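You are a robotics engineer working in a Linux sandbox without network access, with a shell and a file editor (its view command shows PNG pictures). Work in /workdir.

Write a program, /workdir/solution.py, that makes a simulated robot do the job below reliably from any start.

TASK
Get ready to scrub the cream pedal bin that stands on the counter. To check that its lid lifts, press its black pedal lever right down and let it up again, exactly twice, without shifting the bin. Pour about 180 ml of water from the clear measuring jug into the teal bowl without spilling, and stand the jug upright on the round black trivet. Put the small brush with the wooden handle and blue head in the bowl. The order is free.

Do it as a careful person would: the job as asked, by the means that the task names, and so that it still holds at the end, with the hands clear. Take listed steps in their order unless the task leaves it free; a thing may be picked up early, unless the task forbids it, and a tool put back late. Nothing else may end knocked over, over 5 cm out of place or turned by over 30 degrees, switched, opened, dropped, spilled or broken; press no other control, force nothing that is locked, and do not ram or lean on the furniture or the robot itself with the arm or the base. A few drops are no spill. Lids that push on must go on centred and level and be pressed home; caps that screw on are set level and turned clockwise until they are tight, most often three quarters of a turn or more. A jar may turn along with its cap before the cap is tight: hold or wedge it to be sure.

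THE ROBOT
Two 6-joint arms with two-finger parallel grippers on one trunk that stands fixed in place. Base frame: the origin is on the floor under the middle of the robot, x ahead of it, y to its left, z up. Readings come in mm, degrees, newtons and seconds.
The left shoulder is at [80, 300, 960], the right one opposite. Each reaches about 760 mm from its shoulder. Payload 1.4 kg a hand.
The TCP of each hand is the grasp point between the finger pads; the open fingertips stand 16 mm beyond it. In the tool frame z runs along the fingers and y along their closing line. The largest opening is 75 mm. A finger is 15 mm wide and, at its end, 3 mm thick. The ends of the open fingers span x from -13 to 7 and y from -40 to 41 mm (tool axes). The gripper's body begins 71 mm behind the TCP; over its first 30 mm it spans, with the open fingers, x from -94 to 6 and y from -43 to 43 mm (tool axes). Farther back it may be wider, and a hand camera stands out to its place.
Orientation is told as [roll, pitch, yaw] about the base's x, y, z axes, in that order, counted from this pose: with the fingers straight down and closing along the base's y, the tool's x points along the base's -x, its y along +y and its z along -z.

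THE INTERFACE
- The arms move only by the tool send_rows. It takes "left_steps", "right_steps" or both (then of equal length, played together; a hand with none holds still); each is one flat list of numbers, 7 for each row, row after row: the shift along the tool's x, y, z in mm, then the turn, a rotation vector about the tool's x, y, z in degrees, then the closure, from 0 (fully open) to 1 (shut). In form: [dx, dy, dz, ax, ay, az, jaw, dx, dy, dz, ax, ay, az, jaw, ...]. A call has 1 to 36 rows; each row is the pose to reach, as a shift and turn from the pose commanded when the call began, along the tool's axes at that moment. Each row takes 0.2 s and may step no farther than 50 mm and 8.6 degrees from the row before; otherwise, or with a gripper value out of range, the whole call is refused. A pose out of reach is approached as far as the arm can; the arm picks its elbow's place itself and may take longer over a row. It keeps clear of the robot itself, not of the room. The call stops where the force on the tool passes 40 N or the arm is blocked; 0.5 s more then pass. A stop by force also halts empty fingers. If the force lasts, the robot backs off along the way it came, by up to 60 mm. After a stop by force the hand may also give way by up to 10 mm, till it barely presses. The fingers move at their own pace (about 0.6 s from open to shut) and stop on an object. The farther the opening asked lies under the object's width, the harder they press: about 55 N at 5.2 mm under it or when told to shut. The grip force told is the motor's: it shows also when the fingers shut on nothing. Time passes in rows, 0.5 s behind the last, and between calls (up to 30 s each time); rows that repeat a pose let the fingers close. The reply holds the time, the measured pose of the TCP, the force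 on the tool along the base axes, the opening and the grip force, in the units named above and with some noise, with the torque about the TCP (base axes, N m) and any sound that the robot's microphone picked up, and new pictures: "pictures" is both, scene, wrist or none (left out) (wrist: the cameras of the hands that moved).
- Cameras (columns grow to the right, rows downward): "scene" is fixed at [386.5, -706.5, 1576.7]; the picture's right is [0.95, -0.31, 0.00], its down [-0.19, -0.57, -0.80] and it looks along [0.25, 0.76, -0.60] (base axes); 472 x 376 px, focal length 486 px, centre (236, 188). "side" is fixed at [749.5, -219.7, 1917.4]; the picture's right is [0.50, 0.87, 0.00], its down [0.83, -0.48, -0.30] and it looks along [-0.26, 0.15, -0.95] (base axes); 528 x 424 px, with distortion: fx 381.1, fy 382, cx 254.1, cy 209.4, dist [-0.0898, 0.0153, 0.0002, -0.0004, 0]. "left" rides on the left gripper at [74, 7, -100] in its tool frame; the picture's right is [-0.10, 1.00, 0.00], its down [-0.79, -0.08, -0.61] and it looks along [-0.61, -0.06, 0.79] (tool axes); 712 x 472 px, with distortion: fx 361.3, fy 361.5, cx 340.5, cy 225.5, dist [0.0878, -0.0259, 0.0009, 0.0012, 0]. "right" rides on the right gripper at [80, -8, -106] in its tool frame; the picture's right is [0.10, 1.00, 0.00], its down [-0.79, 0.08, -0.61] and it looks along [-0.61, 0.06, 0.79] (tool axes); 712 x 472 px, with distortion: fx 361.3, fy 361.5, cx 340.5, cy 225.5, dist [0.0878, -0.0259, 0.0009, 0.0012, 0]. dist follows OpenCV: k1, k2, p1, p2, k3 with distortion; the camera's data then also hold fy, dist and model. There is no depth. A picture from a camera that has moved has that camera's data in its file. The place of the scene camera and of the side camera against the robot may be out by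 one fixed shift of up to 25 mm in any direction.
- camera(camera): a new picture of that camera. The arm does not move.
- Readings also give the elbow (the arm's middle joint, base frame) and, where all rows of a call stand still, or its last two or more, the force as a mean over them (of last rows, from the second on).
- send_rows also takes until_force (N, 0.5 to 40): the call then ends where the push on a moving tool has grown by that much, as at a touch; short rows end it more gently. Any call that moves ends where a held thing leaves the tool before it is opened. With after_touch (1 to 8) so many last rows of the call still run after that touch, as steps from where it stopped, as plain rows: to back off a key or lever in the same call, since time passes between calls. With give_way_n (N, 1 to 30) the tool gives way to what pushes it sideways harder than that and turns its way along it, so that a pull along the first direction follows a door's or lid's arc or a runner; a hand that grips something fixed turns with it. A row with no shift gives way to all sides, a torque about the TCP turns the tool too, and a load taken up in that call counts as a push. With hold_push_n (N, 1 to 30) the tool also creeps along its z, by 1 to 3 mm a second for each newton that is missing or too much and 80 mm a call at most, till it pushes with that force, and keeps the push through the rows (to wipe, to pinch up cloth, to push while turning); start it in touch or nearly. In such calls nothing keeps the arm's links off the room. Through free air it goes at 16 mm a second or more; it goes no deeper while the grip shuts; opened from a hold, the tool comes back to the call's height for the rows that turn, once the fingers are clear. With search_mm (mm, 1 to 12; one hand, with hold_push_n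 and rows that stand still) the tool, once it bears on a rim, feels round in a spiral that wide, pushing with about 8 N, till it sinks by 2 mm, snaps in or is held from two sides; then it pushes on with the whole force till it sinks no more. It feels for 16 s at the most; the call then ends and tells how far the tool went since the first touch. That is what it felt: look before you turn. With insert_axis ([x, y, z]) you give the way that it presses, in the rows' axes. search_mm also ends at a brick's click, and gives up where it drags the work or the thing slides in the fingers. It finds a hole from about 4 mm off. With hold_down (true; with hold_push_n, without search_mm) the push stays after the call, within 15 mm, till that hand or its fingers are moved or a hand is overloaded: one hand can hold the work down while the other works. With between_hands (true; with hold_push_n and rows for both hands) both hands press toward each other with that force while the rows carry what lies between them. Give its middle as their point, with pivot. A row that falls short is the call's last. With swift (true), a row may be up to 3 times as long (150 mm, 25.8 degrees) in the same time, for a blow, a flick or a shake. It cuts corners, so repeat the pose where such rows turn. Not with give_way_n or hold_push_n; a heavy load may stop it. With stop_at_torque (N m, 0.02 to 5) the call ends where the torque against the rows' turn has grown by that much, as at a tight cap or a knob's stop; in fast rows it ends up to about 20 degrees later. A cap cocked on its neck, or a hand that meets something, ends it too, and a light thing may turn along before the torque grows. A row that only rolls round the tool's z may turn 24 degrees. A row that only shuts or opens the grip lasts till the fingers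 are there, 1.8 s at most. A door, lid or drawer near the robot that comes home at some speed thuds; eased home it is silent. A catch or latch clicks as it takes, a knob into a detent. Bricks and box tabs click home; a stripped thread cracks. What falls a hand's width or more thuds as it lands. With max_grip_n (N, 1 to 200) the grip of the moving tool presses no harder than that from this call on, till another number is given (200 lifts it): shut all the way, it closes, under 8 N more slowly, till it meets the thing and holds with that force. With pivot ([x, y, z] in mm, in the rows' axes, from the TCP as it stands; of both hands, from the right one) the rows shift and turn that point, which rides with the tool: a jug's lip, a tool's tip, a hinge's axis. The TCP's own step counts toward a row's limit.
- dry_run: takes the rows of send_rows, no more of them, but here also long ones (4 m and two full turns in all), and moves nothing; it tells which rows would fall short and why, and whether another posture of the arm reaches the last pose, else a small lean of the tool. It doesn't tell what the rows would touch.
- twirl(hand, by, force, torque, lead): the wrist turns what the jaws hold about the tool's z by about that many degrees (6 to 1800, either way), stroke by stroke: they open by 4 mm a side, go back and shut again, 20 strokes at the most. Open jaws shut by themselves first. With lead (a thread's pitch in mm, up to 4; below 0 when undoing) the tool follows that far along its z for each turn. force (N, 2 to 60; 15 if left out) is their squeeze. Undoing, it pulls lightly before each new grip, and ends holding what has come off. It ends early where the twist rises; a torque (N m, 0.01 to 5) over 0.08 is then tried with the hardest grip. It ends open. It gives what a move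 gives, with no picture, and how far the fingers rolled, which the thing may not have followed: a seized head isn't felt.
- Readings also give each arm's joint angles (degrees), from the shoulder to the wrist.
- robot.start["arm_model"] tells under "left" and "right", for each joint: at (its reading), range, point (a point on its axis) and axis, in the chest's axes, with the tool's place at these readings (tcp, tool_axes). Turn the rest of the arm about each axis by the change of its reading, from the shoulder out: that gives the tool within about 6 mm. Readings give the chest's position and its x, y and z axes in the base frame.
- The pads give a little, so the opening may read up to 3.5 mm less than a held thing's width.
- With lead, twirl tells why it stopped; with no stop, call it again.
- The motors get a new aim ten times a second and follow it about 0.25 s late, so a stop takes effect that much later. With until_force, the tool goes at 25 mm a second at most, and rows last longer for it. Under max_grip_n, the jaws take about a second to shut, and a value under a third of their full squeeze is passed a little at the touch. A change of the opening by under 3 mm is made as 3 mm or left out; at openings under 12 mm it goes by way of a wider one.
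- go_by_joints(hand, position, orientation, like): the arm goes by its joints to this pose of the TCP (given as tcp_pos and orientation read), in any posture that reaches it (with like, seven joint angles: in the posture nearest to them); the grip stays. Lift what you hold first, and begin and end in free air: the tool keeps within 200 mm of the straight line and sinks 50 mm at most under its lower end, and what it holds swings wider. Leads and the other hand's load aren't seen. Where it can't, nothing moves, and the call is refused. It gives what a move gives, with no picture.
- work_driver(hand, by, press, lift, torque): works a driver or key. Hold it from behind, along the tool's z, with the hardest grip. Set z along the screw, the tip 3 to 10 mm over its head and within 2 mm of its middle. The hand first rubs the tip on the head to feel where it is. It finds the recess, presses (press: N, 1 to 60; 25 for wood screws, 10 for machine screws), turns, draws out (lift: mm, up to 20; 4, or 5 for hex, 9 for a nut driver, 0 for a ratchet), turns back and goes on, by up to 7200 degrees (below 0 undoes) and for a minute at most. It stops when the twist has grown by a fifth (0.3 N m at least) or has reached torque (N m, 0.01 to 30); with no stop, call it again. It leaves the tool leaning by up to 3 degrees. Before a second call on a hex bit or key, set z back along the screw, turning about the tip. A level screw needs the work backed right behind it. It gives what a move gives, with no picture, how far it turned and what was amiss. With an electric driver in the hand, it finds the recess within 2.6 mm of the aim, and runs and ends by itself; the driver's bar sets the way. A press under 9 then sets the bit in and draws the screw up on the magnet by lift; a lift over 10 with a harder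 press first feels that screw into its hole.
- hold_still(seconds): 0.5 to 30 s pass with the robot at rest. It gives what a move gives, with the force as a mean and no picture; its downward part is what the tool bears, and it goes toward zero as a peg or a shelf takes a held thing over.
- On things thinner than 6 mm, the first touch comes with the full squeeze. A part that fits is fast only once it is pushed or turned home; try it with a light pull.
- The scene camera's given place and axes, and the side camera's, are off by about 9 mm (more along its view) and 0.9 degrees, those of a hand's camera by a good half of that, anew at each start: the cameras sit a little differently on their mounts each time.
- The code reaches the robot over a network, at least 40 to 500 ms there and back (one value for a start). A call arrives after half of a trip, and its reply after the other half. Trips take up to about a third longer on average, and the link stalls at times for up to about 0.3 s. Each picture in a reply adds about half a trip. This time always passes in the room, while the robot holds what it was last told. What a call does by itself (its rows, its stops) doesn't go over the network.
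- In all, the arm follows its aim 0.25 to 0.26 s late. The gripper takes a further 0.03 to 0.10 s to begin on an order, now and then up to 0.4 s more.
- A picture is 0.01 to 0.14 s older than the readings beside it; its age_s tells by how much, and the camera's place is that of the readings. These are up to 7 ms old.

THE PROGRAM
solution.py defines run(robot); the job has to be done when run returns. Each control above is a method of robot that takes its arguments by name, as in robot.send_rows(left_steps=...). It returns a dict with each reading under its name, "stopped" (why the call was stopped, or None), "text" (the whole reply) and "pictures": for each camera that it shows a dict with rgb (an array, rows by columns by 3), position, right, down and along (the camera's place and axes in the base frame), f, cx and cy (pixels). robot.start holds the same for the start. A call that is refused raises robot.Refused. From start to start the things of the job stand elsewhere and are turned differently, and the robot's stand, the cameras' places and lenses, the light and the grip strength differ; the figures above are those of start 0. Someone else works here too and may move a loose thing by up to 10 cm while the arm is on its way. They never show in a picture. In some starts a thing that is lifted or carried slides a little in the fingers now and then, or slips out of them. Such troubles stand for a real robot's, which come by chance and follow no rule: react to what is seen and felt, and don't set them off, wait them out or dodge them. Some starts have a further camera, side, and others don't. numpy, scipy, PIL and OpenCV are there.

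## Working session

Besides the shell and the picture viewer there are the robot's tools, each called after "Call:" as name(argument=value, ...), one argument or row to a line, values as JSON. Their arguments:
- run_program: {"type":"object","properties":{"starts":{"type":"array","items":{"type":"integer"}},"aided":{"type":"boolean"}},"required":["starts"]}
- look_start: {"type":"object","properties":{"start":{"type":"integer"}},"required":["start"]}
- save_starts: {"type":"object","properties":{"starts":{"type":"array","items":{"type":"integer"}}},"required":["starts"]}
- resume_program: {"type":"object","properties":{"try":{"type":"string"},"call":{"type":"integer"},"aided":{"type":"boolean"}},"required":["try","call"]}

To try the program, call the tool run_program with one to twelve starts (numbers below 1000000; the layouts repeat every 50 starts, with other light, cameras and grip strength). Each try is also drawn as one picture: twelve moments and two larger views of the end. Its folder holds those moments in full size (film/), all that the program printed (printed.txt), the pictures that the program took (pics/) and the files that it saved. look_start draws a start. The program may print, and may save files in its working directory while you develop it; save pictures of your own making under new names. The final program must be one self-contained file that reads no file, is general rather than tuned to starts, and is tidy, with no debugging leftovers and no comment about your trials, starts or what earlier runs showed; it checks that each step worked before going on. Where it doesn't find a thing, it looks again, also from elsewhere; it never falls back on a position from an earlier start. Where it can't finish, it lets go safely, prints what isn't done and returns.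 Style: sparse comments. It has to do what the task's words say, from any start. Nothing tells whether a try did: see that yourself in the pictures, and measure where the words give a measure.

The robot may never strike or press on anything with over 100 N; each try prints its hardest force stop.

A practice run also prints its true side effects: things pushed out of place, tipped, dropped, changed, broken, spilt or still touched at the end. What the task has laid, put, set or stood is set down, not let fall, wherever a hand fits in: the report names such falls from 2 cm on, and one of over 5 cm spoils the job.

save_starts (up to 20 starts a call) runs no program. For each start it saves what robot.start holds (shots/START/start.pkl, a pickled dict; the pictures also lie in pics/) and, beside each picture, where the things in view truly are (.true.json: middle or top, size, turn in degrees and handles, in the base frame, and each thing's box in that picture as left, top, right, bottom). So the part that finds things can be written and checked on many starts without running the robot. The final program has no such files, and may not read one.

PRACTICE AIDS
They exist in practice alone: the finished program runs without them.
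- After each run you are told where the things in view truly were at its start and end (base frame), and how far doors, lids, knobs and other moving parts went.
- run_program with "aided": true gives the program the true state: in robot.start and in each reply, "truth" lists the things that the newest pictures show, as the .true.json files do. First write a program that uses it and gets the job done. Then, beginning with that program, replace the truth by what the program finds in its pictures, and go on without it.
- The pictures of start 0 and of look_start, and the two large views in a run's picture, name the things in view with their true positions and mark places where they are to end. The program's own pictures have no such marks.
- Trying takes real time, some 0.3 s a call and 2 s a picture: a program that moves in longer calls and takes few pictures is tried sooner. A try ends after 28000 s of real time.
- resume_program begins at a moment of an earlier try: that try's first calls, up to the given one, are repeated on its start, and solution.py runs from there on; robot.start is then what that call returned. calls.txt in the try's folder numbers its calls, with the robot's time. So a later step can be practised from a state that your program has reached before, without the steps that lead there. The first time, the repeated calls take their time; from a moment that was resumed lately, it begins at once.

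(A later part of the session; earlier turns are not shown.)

```bash
cd /workdir; cat dev/parts/0_head.py dev/parts/1*.py dev/parts/2*.py
```

```text
"""Try the bin's pedal twice, pour 180 ml into the bowl, stand the jug on the trivet
and lay the brush in the bowl.

Lengths are in mm and angles in degrees; poses are 4x4 matrices in the base frame.
"""
from contextlib import suppress
from functools import cached_property, lru_cache

import cv2
import numpy as np
from numpy.linalg import inv, norm
from scipy.spatial.distance import cdist
from scipy.spatial.transform import Rotation

COUNTER = 915.0
POUR_ML = 180.0
X, Y, Z = np.eye(3)


class Trouble(Exception):
    """A step has not worked."""


# ---------------------------------------------------------------- geometry

def sin(degrees):
    return np.sin(np.radians(degrees))


def cos(degrees):
    return np.cos(np.radians(degrees))


def heading(v):
    return np.degrees(np.arctan2(v[..., 1], v[..., 0]))


def wrap(degrees):
    return (degrees + 180) % 360 - 180


def unit(v):
    return v / (norm(v, axis=-1, keepdims=True) + 1e-9)


def vec(*parts):
    return np.stack(np.broadcast_arrays(*parts), -1).astype(float)


def grid(*axes):
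    return vec(*np.meshgrid(*axes, indexing="ij")).reshape(-1, len(axes))


def pose(shift=(0, 0, 0), turn=(0, 0, 0)):
    """Poses from shifts and rotation vectors."""
    shift, turn = np.broadcast_arrays(np.asarray(shift, float), np.radians(turn))
    T = np.zeros(shift.shape[:-1] + (4, 4))
    T[..., :3, :3] = Rotation.from_rotvec(turn.reshape(-1, 3).copy()).as_matrix().reshape(shift.shape + (3,))
    T[..., :3, 3] = shift
    T[..., 3, 3] = 1
    return T


def turn_of(T):
    return Rotation.from_matrix(T[..., :3, :3]).as_rotvec(degrees=True)


def tilt_of(T):
    return np.degrees(np.arccos(np.clip(T[..., 2, 2], -1, 1)))


def turned(axis, degrees):
    return pose(turn=np.multiply.outer(degrees, axis))


def standing(x, y, yaw=0.0, z=COUNTER):
    return pose(vec(x, y, z), vec(0, 0, yaw))


def carry(T, points):
    """Points given in the frames T, in the frame that T is given in."""
    points = np.asarray(points, float)
    if points.ndim == 1:
        return T[..., :3, :3] @ points + T[..., :3, 3]
    return points @ np.swapaxes(T[..., :3, :3], -1, -2) + T[..., None, :3, 3]


def tool(place, yaw, lean, roll=0.0):
    """A hand whose fingers lean from straight down toward the heading yaw."""
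    return pose(place, vec(0, 0, yaw)) @ turned(Y, 180.0 - lean) @ turned(Z, roll)


def within(A, B, mm, degrees):
    change = inv(A) @ B
    return (norm(change[..., :3, 3], axis=-1) < mm) & (norm(turn_of(change), axis=-1) < degrees)


def between(A, B, mm, degrees):
    """Even steps from A, which is left out, to B."""
    shift, turn = B[:3, 3] - A[:3, 3], turn_of(inv(A) @ B)
    count = int(max(1, np.ceil(norm(shift) / mm), np.ceil(norm(turn) / degrees)))
    share = np.arange(1, count + 1)[:, None] / count
    return pose(share * shift) @ A @ pose(turn=share * turn)


def through(poses, mm, degrees):
    return np.concatenate([between(A, B, mm, degrees) for A, B in zip(poses, poses[1:])])


def robust_fit(residuals, x, sigma, scales):
    """Least squares that shuts out ever smaller outliers, with a prior around zero."""
    for scale in scales:
        r = residuals(x)
        J = np.array([residuals(x + 1e-3 * step) - r for step in np.eye(len(x))]).T / 1e-3
        JW = J.T / (1 + (r / scale) ** 2) ** 2 / scale
        x = x - np.linalg.solve(JW @ J + np.diag(sigma ** -2.0), JW @ r + x / sigma ** 2)
    return x


def climb(score, x, spread, rounds=14, count=120):
    """The best parameters near x and their score; score takes many sets at once."""
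    random = np.random.default_rng(0)
    best = mean = np.array(x, float)
    cover = np.diag(np.square(spread, dtype=float))
    for _ in range(rounds):
        trials = np.vstack([best, mean, random.multivariate_normal(mean, cover, count)])
        scores = score(trials)
        elite = trials[np.argsort(-scores)[:count // 8]]
        cover = 0.3 * cover + 0.7 * (elite - mean).T @ (elite - mean) / len(elite)
        best, mean = elite[0], elite.mean(0)
    return best, scores.max()


def peaks(score, trials, count, apart):
    """The best of the trials, no two of them nearer than apart in all parameters."""
    scores = np.concatenate([score(part) for part in np.array_split(trials, len(trials) // 500 + 1)])
    found = []
    while len(found) < count and np.isfinite(scores).any():
        found.append(trials[scores.argmax()])
        scores[(abs(trials - found[-1]) < apart).all(1)] = -np.inf
    return found


# -------------------------------------------------------------- kinematics

BASES = {"left": vec(60, 300, 960), "right": vec(60, -300, 960)}
SHOULDER, UPPER_ARM, FOREARM, WRIST = 20.0, 264.0, 252.2, 74.0
TCP = vec(43.8, 0, 166.4)
CHAIN = ((0 * Z, Z), (SHOULDER * X, Y), (UPPER_ARM * Z, Y), (FOREARM * Z, Y), (WRIST * Z, -X), (0 * Z, Z))
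LOWEST = vec(-100, -70, 18, -74, -88, -118)
HIGHEST = vec(100, 118, 158, 101, 88, 118)
STIFFNESS = vec(80, 80, 80, 10, 10, 10) * 1000 * np.pi / 180  # N mm per degree
FRICTION = vec(0.15, 0.45, 0.35, 0.25, 0.1, 0.2)  # degrees by which a joint trails its command


def links(base, q):
    """The frames of the six joints and of the tool."""
    T, frames = pose(base), []
    for (shift, axis), angle in zip(CHAIN, np.moveaxis(q, -1, 0)):
        T = T @ pose(shift, np.multiply.outer(angle, axis))
        frames.append(T)
    return frames + [T @ pose(TCP)]


def forward(base, q):
    return links(base, q)[-1]


def inverse(base, T):
    """Joint angles for tool poses; beyond reach the elbow's angle is zero."""
    x, z = T[..., :3, 0], T[..., :3, 2]
    wrist = carry(T, -TCP) - base
    swing = heading(wrist)
    out, across = vec(cos(swing), sin(swing), 0), vec(-sin(swing), cos(swing), 0)
    pitch = heading(vec(z[..., 2], (z * out).sum(-1))) % 360
    side = np.degrees(np.arcsin(np.clip((z * across).sum(-1), -1, 1)))
    hinge = cos(pitch)[..., None] * out - sin(pitch)[..., None] * Z
    roll = heading(vec((hinge * x).sum(-1), (np.cross(hinge, x) * z).sum(-1)))
    span = vec(wrist[..., 2] - WRIST * cos(pitch), (wrist * out).sum(-1) - WRIST * sin(pitch) - SHOULDER)
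    bend = ((span ** 2).sum(-1) - UPPER_ARM ** 2 - FOREARM ** 2) / (2 * UPPER_ARM * FOREARM)
    elbow = np.degrees(np.arccos(np.clip(bend, -1, 1)))
    shoulder = heading(span) - heading(vec(UPPER_ARM + FOREARM * cos(elbow), FOREARM * sin(elbow)))
    return vec(swing, shoulder, elbow, pitch - shoulder - elbow, side, roll)


def joint_room(q):
    return np.minimum(q - LOWEST, HIGHEST - q).min(-1)


def give(base, q, load):
    """How far the soft joints yield; load tells a force and where it acts from the tool's pose."""
    *joints, T = links(base, q)
    force, at = load(T)
    levers = [np.cross(J[..., :3, :3] @ axis, at - J[..., :3, 3]) for J, (_, axis) in zip(joints, CHAIN)]
    return vec(*((lever * force).sum(-1) for lever in levers)) / STIFFNESS


def droop(q):
    """What the hand's own weight adds to the joints' angles, unseen by the motors."""
    return vec(0, 1.7, -1.4, 0.9, 0.3, 0) * give(0 * Z, q, lambda T: (-Z, carry(T, (-44, 0, -110))))


def read_pose(reply, hand):
    turn = Rotation.from_euler("xyz", reply[hand + "_orientation"], degrees=True).as_rotvec(degrees=True)
    return pose(reply[hand + "_tcp_pos"], turn) @ turned(Y, 180.0)

# ---------------------------------------------------------------- pictures

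# The open right hand as its own camera sees it, in the tool frame; the left is its mirror image.
HAND_OUTLINE = (
    [(-24.3, -58.3, -68.1), (3.8, -61.8, -68.1), (5.9, -60.4, -62.5), (5.7, -60.4, -51), (7, -58.6, -47.4),
     (6.6, -44.2, -12), (6.3, -39.6, 15.7), (4.7, -37.4, 16.6), (-5.5, -37.4, 16.7), (-19.1, -37.5, 1.9),
     (-41.1, -37.8, -33.4)],
    [(7.4, -24.5, -63.2), (7.6, -5.7, -63.3), (5.8, -3.2, -63.2), (3.2, -2, -63.2), (1.3, -2.3, -69.4)],
    [(0.6, -1.5, -69.7), (0.5, 18.8, -69.7)],
    [(-51.1, 37.6, -45.7), (-19.1, 37.5, 1.3), (-5.5, 37.4, 16.7), (4.7, 37.5, 16.6), (6.2, 39.5, 15.7),
     (6.7, 44.1, -12), (7.8, 60.2, -54), (8.1, 60, -62), (-36, 59.9, -62.1)])
FINGER = np.array([(6, 0, 17), (-6, 0, 17), (7, 2, 16), (8, 23, -50), (8, 24, -70), (8, 0, -70), (-19, 0, 2),
                   (-67, 0, -70), (-67, 23, -70)], float)
PALM = grid((-90, 8), (-62, 62), (-125, -63))
ONE = 4096  # stands for 1.0 in a layer


def sample(image, pixels):
    flat = np.clip(pixels, -9, 9999).reshape(-1, pixels.shape[-2], 2).astype(np.float32)
    return cv2.remap(image, flat, None, cv2.INTER_LINEAR).reshape(pixels.shape[:-1] + image.shape[2:])


def line(corners, step=4.0):
    """Points along a line through the corners, each with a second point that gives its direction."""
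    corners = np.asarray(corners, float)
    run = np.r_[0, np.cumsum(norm(np.diff(corners, axis=0), axis=1))]
    count = max(1, round(run[-1] / step))
    at = (np.arange(count) + 0.5) * run[-1] / count + vec(0, 0.1)[:, None]
    return vec(*(np.interp(at, run, part) for part in corners.T))


def lines(*parts):
    return np.concatenate(parts, -2)


def placed(T, outline):
    return np.stack([carry(T, points) for points in outline])


def layer(count):
    """Keep only the latest few images that a method makes, and as short integers, to save memory."""
    return lambda make: lru_cache(count)(lambda *key: np.round(ONE * make(*key)).astype(np.int16))


class View:
    """A picture with its camera's pose T."""

    def __init__(self, picture):
        self.rgb = np.ascontiguousarray(picture["rgb"], np.uint8)
        self.focal = vec(picture["f"], picture.get("fy", picture["f"]))
        self.centre = vec(picture["cx"], picture["cy"])
        self.dist = np.array(picture.get("dist", np.zeros(5)), float)
        axes = Rotation.from_matrix(vec(picture["right"], picture["down"], picture["along"]))
        self.T = pose(picture["position"], axes.as_rotvec(degrees=True))
        self.free = np.ones(self.rgb.shape[:2], np.uint8)

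    @property
    def eye(self):
        return self.T[:3, 3]

    def project(self, points, T=None):
        p = carry(inv(self.T if T is None else T), points)
        depth = np.maximum(p[..., 2], 1.0)
        x, y = p[..., 0] / depth, p[..., 1] / depth
        k1, k2, p1, p2, k3 = self.dist
        r = np.minimum(x * x + y * y, 2.0)
        gain = 1 + r * (k1 + r * (k2 + r * k3)) + np.clip(2 * (p1 * y + p2 * x), -0.1, 0.1)
        return vec(x * gain + p2 * r, y * gain + p1 * r) * self.focal + self.centre

    def rays(self, pixels):
        flat = ((pixels - self.centre) / self.focal).reshape(-1, 1, 2)
        flat = cv2.undistortPointsIter(flat, np.eye(3), self.dist, None, None, (3, 20, 1e-7))[:, 0]
        return vec(flat[:, 0], flat[:, 1], 1)

    def hide(self, points, T=None):
        """Leave out what lies behind the hull of these points."""
        hull = cv2.convexHull(np.clip(self.project(points, T), -4000, 4000).round().astype(np.int32))
        cv2.fillConvexPoly(self.free, hull, 0)
        cv2.polylines(self.free, [hull], True, 0, 7)

    @cached_property
    def features(self):
        grey = cv2.cvtColor(self.rgb, cv2.COLOR_RGB2GRAY)
        grey = (255 * (grey / max(grey.max(), 1)) ** 0.7).astype(np.uint8)
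        sift = cv2.SIFT_create(2000, contrastThreshold=0.012)
        keys, marks = sift.detectAndCompute(grey, self.free)
        if len(keys) < 2:
            return np.ones((2, 3)), np.zeros((2, 128))
        return self.rays(np.array([key.pt for key in keys])), np.float16(np.sqrt(marks / marks.sum(1, keepdims=True)))

    @layer(10)
    def edges(self):
        """Edge directions as doubled angles, so that speckle cancels; faint edges count like strong ones."""
        image = cv2.GaussianBlur(np.sqrt(self.rgb + np.float32(10)), (0, 0), 0.7)
        across, down = cv2.Scharr(image, -1, 1, 0), cv2.Scharr(image, -1, 0, 1)
        power = (across ** 2 + down ** 2).sum(2)
        scale = power + cv2.GaussianBlur(power, (0, 0), 3) + 3 * np.percentile(power, 20) + 0.1
        return np.dstack([(down ** 2 - across ** 2).sum(2) / scale, -2 * (across * down).sum(2) / scale])

    @layer(10)
    def redness(self):
        """How far each pixel stands out in red from those around it."""
        light = np.log(cv2.GaussianBlur(self.rgb + np.float32(10), (0, 0), 0.5))
        red = light[..., 0] - light[..., 1]
        red -= cv2.GaussianBlur(red, (0, 0), 5)
        return red / np.sqrt(red ** 2 + cv2.GaussianBlur(red ** 2, (0, 0), 4) + 0.02 ** 2)

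    @layer(10)
    def tints(self):
        light = np.log(cv2.GaussianBlur(self.rgb, (0, 0), 1.2) + np.float32(6))
        tints = light[..., ::2] - light[..., 1:2]
        return np.dstack([tints - np.median(tints, (0, 1)), light[..., 1] - np.percentile(light[..., 1], 90)])

    @layer(24)
    def softened(self, source, blur):
        return cv2.GaussianBlur(np.float32(source(self).T * self.free.T).T, (0, 0), blur) / ONE

    # Each test tells for each point how well it fits, up to 1, and whether it is in the picture.

    def resembles(self, points, tint):
        """A tint is the logarithm of red over green, blue over green and brightness."""
        pixels = self.project(points)
        off, shown = (sample(self.tints(), pixels) / ONE - tint) / vec(0.22, 0.2, 0.8), sample(self.free, pixels)
        return np.exp(-0.5 * (off ** 2).sum(-1)) * shown, shown

    def printed(self, points, legible, blur):
        pixels = self.project(points)
        return legible * sample(self.softened(View.redness, blur), pixels) / ONE, legible * sample(self.free, pixels)

    def follows(self, outline, blur):
        pixels, ahead = self.project(outline)
        (x, y), edge = np.moveaxis(unit(ahead - pixels), -1, 0), sample(self.softened(View.edges, blur), pixels) / ONE
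        return edge[..., 0] * (x * x - y * y) + edge[..., 1] * 2 * x * y, sample(self.free, pixels)


def matches(a, b, most=120):
    """The rays of two views toward the same spots."""
    (rays_a, marks_a), (rays_b, marks_b) = a.features, b.features
    likeness = np.float32(marks_a) @ np.float32(marks_b).T
    index, partner = np.arange(len(likeness)), likeness.argmax(1)
    first, mutual = likeness[index, partner], likeness.max(0)[partner]
    likeness[index, partner] = 0
    good = (first == mutual) & (1 - first < 0.65 * (1 - likeness.max(1)))
    pairs = np.stack([rays_a[good], rays_b[partner[good]]], 1)
    if len(pairs) < 20:
        return pairs[:0]
    _, fits = cv2.findEssentialMat(pairs[:, 0, :2].copy(), pairs[:, 1, :2].copy(), np.eye(3), cv2.RANSAC, 0.999, 0.003)
    if fits is None or fits.sum() < 15:
        return pairs[:0]
    return np.random.default_rng(0).permutation(pairs[fits[:, 0] > 0])[:most]


class Ties:
    """Spots seen in pairs of views."""

    def __init__(self, views, pairs):
        found = [matches(views[a], views[b]) for a, b in pairs]
        self.rays = np.concatenate(found)
        self.views = np.repeat(pairs, [len(rays) for rays in found], axis=0)
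        self.on_counter = np.zeros(len(self.rays), bool)

    def sights(self, cameras):
        T = cameras[self.views.T]
< truncated lines 370-444 >
...xt that fills a box."""
    row, column = np.nonzero(cv2.putText(np.zeros((20, 80), np.uint8), text, (2, 15), cv2.FONT_HERSHEY_SIMPLEX, 0.45, 1))
    return vec(np.interp(column, (column.min(), column.max()), (left, right)),
               middle + height * np.interp(row, (row.min(), row.max()), (0.5, -0.5)))[::2]


def legibility(points, eye):
    """From 0 for print on a round wall that is seen edge on, up to 1."""
    facing = (unit(points * (1 - Z)) * unit(eye[..., None, :] - points)).sum(-1)
    return np.clip(5 * abs(facing) - 1.5, 0, 1)


def slide(change):
    """The part of a change in the tool frame that shut fingers allow."""
    return pose(change[:3, 3] * (1 - Y), turn_of(change) * Y)


def best_fit(fits):
    return max(fits, key=lambda fit: fit[1])


def balls(points, radius):
    return np.concatenate([points, np.full(points.shape[:-1] + (1,), radius)], -1)


def carry_balls(T, local):
    centres = carry(T, local[:, :3])
    return vec(*np.moveaxis(centres, -1, 0), local[:, 3])


class Thing:
    """Something with the pose T, its origin on the counter when it stands there.

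    It is found by the edges and tints of its round body, then turned to fit its details and prints.
    Its solids are upright cylinders (x, y, radius, height) that cover it. A good view
    shows its marks from about the distance and elevation that vantage gives.
    """
    turns = turned(Z, np.arange(0, 360, 4))
    doubt = vec(2, 2, 0.2, 0, 0, 1.5)
    enough = 0.24
    drag = 1.0  # how much holding it raises the joints' friction
    prints = []

    def __init__(self):
        self.T, self.views, self.floor = None, [], COUNTER
        self.lost = False

    @property
    def place(self):
        return self.T[:3, 3]

    def shift(self, A, B):
        return norm(carry(A, self.marks) - carry(B, self.marks), axis=1).max()

    def details(self, eye):
        return []

    def tints(self, eye, detailed):
        return []

    def seat(self, grasp):
        """How it settles in the fingers of a hand with the pose grasp."""
        return pose()

    def evidence(self, views, T, blur, detailed=True):
        """The weighted support in the views for each part, where the thing has the poses T."""
        support = seen = 0
        for view in views:
            eye = carry(inv(T), view.eye)
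            parts = [(view.follows, placed(T, outline), blur) for outline in self.body(eye)]
            parts += [(view.resembles, carry(T, points), tint) for points, tint in self.tints(eye, detailed)]
            if detailed:
                parts += [(view.follows, placed(T, outline), blur) for outline in self.details(eye)]
                parts += [(view.printed, carry(T, points), legibility(points, eye), blur) for points in self.prints]
            fits, shown = zip(*(test(*arguments) for test, *arguments in parts))
            support = support + vec(*(part.mean(-1) for part in fits))
            seen = seen + vec(*(part.mean(-1) for part in shown))
        return self.weights[:len(parts)] * support / (seen + 0.1 * len(views))

    def refine(self, views, T, doubt=None, about=None):
        """The best pose near T and its score; doubt tells the likely shifts and turns in the frame about."""
        about, x = T if about is None else about, np.zeros(6)

        def moved(x):
            return about @ pose(x[..., :3], x[..., 3:]) @ inv(about) @ T

        for blur in (2.0, 0.7):
            spread = blur * (self.doubt if doubt is None else doubt) + 1e-6
            x, score = climb(lambda y: self.evidence(views, moved(y), blur).mean(-1)
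                             - 0.0005 * (((y - x) / spread) ** 2).sum(1), x, spread, 9, 72)
        return moved(x), score

    def search(self, views, places):
        """The best pose over the places (x, y) and its score."""
        def body_fit(x):
            return self.evidence(views, standing(*x.T, 0, self.floor), 3.0, False).mean(-1)

        def likely_turns(T, blur, count):
            trials = T @ self.turns
            best = peaks(lambda k: self.evidence(views, trials[k[:, 0]], blur).mean(-1), np.c_[:len(trials)], count, 3)
            return list(trials[np.concatenate(best)])

        trials = [] if self.T is None else [self.T]
        for place in peaks(body_fit, places, 3, 25):
            spot = standing(*climb(body_fit, place, (4, 4), 5, 40)[0], 0, self.floor)
            trials += likely_turns(spot, 2.0, 1) + ([] if self.T is None else [spot @ turned(Z, heading(self.T[:, 0]))])
        fits = [self.refine(views, T) for T in trials]
        fits += [self.refine(views, T) for T in likely_turns(best_fit(fits)[0], 2.0, 4)]
        if len(views) == 1:
            return best_fit(fits)

        # Views disagree by some mm, which spoils a true fit more than a false one, so each also judges alone.
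        fits = [fit for fit in fits if fit[1] > best_fit(fits)[1] - 0.07]
        if max(self.shift(T, fits[0][0]) for T, _ in fits) < 18:
            return best_fit(fits)
        return max(fits, key=lambda fit: sum(fit[1] / 4 + self.refine([view], fit[0])[1] for view in views))

    def in_hand(self, view, hand, first_hold, hold):
        """Its new hold if the view from the hand shows clearly that it has slid, else None."""
        grip = pose(inv(first_hold)[:3, 3])

        def slid(x):
            return hand @ first_hold @ grip @ pose(x[..., :3], x[..., 3:]) @ inv(grip)

        def fit(near):
            T, score = self.refine([view], near, vec(0.5, 0.2, 0.5, 0.4, 0.5, 0.2), hand)
            return T, score - 0.045 * (norm(turn_of(inv(hand @ hold) @ T)) / self.slides[:, 3:].max()) ** 2

        slides = peaks(lambda x: self.evidence([view], slid(x), 2.5).mean(1), self.slides, 10, 2.5)
        fits = [fit(near) for near in (hand @ hold, *map(slid, slides))]
        unmoved = [score for T, score in fits if within(T @ grip, hand @ hold @ grip, 4, 3.5)]
        T, score = best_fit(fits)
        note("hold", self.name, T, score, max(unmoved, default=0), (inv(hand @ first_hold @ grip) @ T @ grip)[:3, 3], turn_of(inv(hand @ first_hold) @ T))
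        if score < max([0.18, *unmoved]) + 0.06:
            return None
        return slide(inv(hand) @ T @ inv(first_hold)) @ first_hold


class Vessel(Thing):
    """Its inside has RADII and holds ML up to HEIGHTS."""

    def water(self, views):
        """The ml that it holds by its waterline, or None."""
        heights = np.arange(self.HEIGHTS[0] + 8, self.HEIGHTS[-1] - 12, 0.1)
        waterlines = ring(np.interp(heights, self.HEIGHTS, self.RADII), heights, 90)
        support, seen = 0 * heights, 0.1
        for view in views:
            T, score = self.refine([view], self.T, self.doubt / 2)
            if score > 0.8 * self.enough:
                in_sight = self.in_sight(waterlines[0], carry(inv(T), view.eye))
                fit, shown = (np.array(view.follows(placed(T, waterlines), 0.7)) * in_sight).mean(2)
                support, seen = support + fit, seen + shown
        support = support / seen
        note("water", self.name, np.interp(heights[support.argmax()], self.HEIGHTS, self.ML), heights[support.argmax()], support.max(), support[abs(heights - heights[support.argmax()]) > 4].max(), np.max(seen))
        return np.interp(heights[support.argmax()], self.HEIGHTS, self.ML) if support.max() > 0.24 else None

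    def in_sight(self, points, eye):
        return True


class Bowl(Vessel):
    name = "bowl"
    turns = turned(Z, [0])
    doubt = vec(2, 2, 0.5, 0, 0, 0)
    weights = vec(1, 1, 0.4, 0.4)
    solids = [(0, 0, 79, 67)]
    marks = np.r_[ring(77, 66, 8)[0], ring(45, 50, 6)[0]]
    vantage = (250, 36)
    OUTSIDE = line([(62.8, 28), (67.9, 36), (71.7, 44), (74.4, 52), (76.6, 59)])
    HEIGHTS = (8, 10, 14, 20, 28, 34, 44, 58, 66)
    RADII = (22, 31, 40, 49, 57.5, 62, 67.7, 72.7, 75.3)
    ML = (5, 15, 38, 80, 165, 238, 373, 590, 730)

    def body(self, eye):
        return [tube(ring(77.4, 65.5), 1.1, eye), flanks(self.OUTSIDE, eye)]

    def tints(self, eye, detailed):
        return [(ring(74, 52, 7, heading(eye) - 60, 120)[0], (-0.53, 0.18, -0.4)),
                (ring(72, 56, 7, heading(eye) + 120, 120)[0], (-0.15, -0.13, 0))]

    def in_sight(self, points, eye):
        at_rim = points + (eye - points) * (66 - points[..., 2:]) / (eye[2] - points[..., 2:])
        return norm(at_rim[..., :2], axis=-1) < 71

    def gaps(self, cover):
        """How far balls lie from the overhanging wall."""
        x, y, z = np.moveaxis(cover[..., :3] - self.place, -1, 0)
        return np.hypot(x, y) - np.interp(z, (0, 12, 28, 44, 67), (35, 48, 63, 72, 79)) - cover[..., 3]


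class Jug(Vessel):
    """Its x axis runs from the handle to the spout."""
    name = "jug"
    weights = vec(1.2, 1.2, 1.2, 1.4, 0.6, 2.6, -1.3)
    widths = (5, 14)
    drag = 1.5
    enough = 0.25
    slides = grid(0, np.arange(-4, 4.5, 1.3), np.arange(-27, 1, 1.2), np.arange(-7.5, 8, 1.5), 0, 0)
    LIP = vec(72, 0, 145)
    solids = [(0, 0, 60, 145), (55, 0, 18, 145), (-72, 0, 13, 139), (-91, 0, 13, 139)]
    marks = np.r_[grid((-50, 0, 50), 0, (5, 40, 140)), grid(-96, 0, (35, 65, 95, 130))]
    skin = balls(np.vstack([marks, LIP] + [ring(48 + z / 12, z, 16, -11.25)[0] for z in np.linspace(0, 145, 7)]), 1)
    vantage = (280, 20)
    OUTSIDE = line([(48.5, 6), (59.4, 138)], 8)
    HANDLE = line([(-61, 0, 133), *((-76 - 20 * sin(a), 0, 113 + 20 * cos(a)) for a in range(0, 91, 15)), (-96, 0, 34)], 6)
    HANDLE_END = line([(4.8 * cos(a) - 96, 0, 34.5 - 4.5 * sin(a)) for a in range(20, 161, 20)], 1.5)
    # The red scale above the water, and the bare wall beside it, as (heading, height).
    SCALE = np.vstack([grid(np.linspace(69.5, 86.2, 9), (66.5, 94.5, 120.5)),
                       grid(np.linspace(69.5, 78.5, 5), (51.7, 80.8, 107.7)),
                       lettering("500", 89.9, 102.3, 66.5, 5.5), lettering("750", 89.9, 102.3, 94.5, 5.5),
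                       lettering("1000", 91, 103.7, 120.5, 3.9), lettering("ml", 106.7, 111.7, 120.5, 3.9)])
    BARE = grid((55, 58, 61, 64, 116, 119, 122, 125), (65, 68, 93, 96, 119.5, 121.5))
    prints = [vec(*(48 + z / 12) * (cos(around), sin(around)), z) for around, z in (SCALE.T, BARE.T)]
    HEIGHTS, ML = vec(2, 36, 66.5, 94.5, 120.5, 145), np.arange(6) * 250
    RADII = 46.5 + HEIGHTS / 12
    INSIDE = np.array([p for p in grid(*[np.arange(-55, 60, 10)] * 2, np.arange(7, 145, 10)) if norm(p[:2]) < 46.5 + p[2] / 12])

    def __init__(self):
        super().__init__()
        self.ml = None

    def body(self, eye):
        return [flanks(self.OUTSIDE, eye), ring(59.6, 144.8, 24, heading(eye)), ring(47.7, 3, 12, heading(eye) - 75, 150)]

    def details(self, eye):
        return [tube(self.HANDLE, vec(5, 10, 5), eye), self.HANDLE_END]

    def seat(self, grasp):
        """The squeeze turns the handle a little toward the hand, and the weight dips the spout."""
        handle, side = grasp[:3, 3] * (1 - Y), np.sign(grasp[1, 3])
        return pose(handle, (0, 2.0, 1.2 + 2.4 * side)) @ pose(0.5 * X - 3 * side * Y - handle)

    def weight(self, T):
        """In newtons, with where it acts."""
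        ml = np.minimum(self.ml, np.interp(tilt_of(T), TILTS, KEPT))[..., None]
        cells = carry(T, self.INSIDE)
        wet = 0.0098 * (cells[..., 2].argsort().argsort() < ml)[..., None]
        newtons = 1.5 + wet.sum(-2)
        return newtons, (1.5 * carry(T, (-6, 0, 65)) + (wet * cells).sum(-2)) / newtons


# The ml that stay in the jug at each tilt.
TILTS = (0, 40, 55, 63, 67, 70, 73, 76, 79, 82, 85, 90)
KEPT = (1200, 720, 405, 243, 177, 132, 95, 66, 41, 20, 5, 0)


class Trivet(Thing):
    name = "trivet"
    turns = turned(Z, np.arange(0, 180, 4))
    weights = vec(4, -2.5, 0.8, 2.5, -2.5)  # the ring is single, and the bars end at it
    enough = 0.3
    TOP = COUNTER + 18
    solids = [(0, 0, 90, 18)]
    marks = np.r_[ring(84, 19, 10)[0], ring(35, 19, 4)[0]]
    vantage = (300, 36)
    BAR_ENDS = [lines(*(line([(side * max(r * r - y * y, 0) ** 0.5, y, 14.5) for r in radii], 11)
                        for y in range(-60, 61, 20) for side in (1, -1))) for radii in ((58, 77), (84, 104))]

    def shift(self, A, B):
        return norm((A - B)[:3, 3])

    def body(self, eye):
        return [tube(ring(84, 14.5, 24), 4.2, eye), lines(ring(68, 14.5, 24), ring(103, 14.5, 24))]

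    def details(self, eye):
        return [tube(bars, 3.6, eye) for bars in self.BAR_ENDS]

    def tints(self, eye, detailed):
        return [(ring(84, 17, 12)[0], (0.12, -0.06, -1))]


class Brush(Thing):
    """Its origin lies in the head, and its x axis points away from the handle."""
    name = "brush"
    turns = np.concatenate([turned(Z, np.arange(0, 360, 3)) @ pose(shift * X) for shift in (-9, 0, 9, 18)])
    doubt = vec(2, 2, 0.2, 0, 0, 1.2)
    weights = vec(0.4, 0.4, 1, 1)
    widths = (11, 23)
    slides = grid(np.arange(-8, 13, 4), 0, (-6, -3, 0), 0, np.arange(-6, 28, 1.5), 0)
    TIP = vec(27, 0, 0)
    solids = [(x, 0, 22 if x > -40 else 14, 12) for x in range(-168, 20, 20)]
    marks = grid(np.linspace(-175, 20, 14), 0, 12)
    skin = balls(np.r_[grid(np.arange(-175, -30, 12), 0, 6), grid((-25, 0, 22), (-13, 13), 6)], 6)
    vantage = (250, 40)
    CORE = line([(x, side * y, 5.5) for side in (1, -1) for x, y in
                 [(-40, 6), (-75, 3.4), (-105, 2.8), (-140, 3.1), (-168, 4), (-171.7, 3), (-174.7, 1)][::side]], 5)
    HOLE_AND_NECK = lines(ring(3.9, 10.1, 10) - 168.8 * X, line(vec(-30.5, (-10, -4, 4, 10), (9.7, 10.5, 10.5, 9.7)), 2))

    def body(self, eye):
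        return []

    def details(self, eye):
        return [np.split(tube(self.CORE, 4.9, eye), 2, -2)[1], self.HOLE_AND_NECK]

    def tints(self, eye, detailed):
        blue, wood = (-0.05, 0.32, -0.9), (0.3, -0.36, -0.3)
        if not detailed:
            return [(ring(11, 9, 6)[0], blue)]
        return [(grid((-25, -10, 5, 20), (-12, 12), 9), blue), (grid(np.arange(-170, -30, 19), (-4, 4), 8), wood)]

    def weight(self, T):
        return 0.25, carry(T, (-70, 0, 5))


class Bin(Thing):
    """Its x axis points away from the pedal."""
    name = "bin"
    turns = turned(Z, np.arange(-80, 81, 2))
    enough = 0.26
    doubt = vec(2, 2, 0.2, 0, 0, 0.7)
    weights = vec(1, 1, 0.4, 1)
    PEDAL = vec(-150, 0, 44)
    solids = [(0, 0, 130, 350)] + [(-150, y, 27, 44) for y in (-26, 0, 26)]
    marks = np.r_[grid((-170, -130), (-45, 0, 45), 44), ring(123, 30, 6, 110, 140)[0], grid(-40, (-118, 118), 90)]
    vantage = (330, 25)
    WALL = line([(122.3, 40), (122.3, 240)], 20)
    TREAD = line([(-160, 46.5, 42), (-139, 46.5, 42), (-131, 43, 42), (-127.5, 35, 42),
                  (-127.5, -35, 42), (-131, -43, 42), (-139, -46.5, 42), (-160, -46.5, 42)], 5)

    def body(self, eye):
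        return [flanks(self.WALL, eye), ring(122.3, 26, 16, heading(eye) - 65, 130)]

    def details(self, eye):
        return [self.TREAD]

    def tints(self, eye, detailed):
        return [(ring(122.3, 65, 8, heading(eye) - 60, 120)[0], (-0.05, -0.02, 0))]
```

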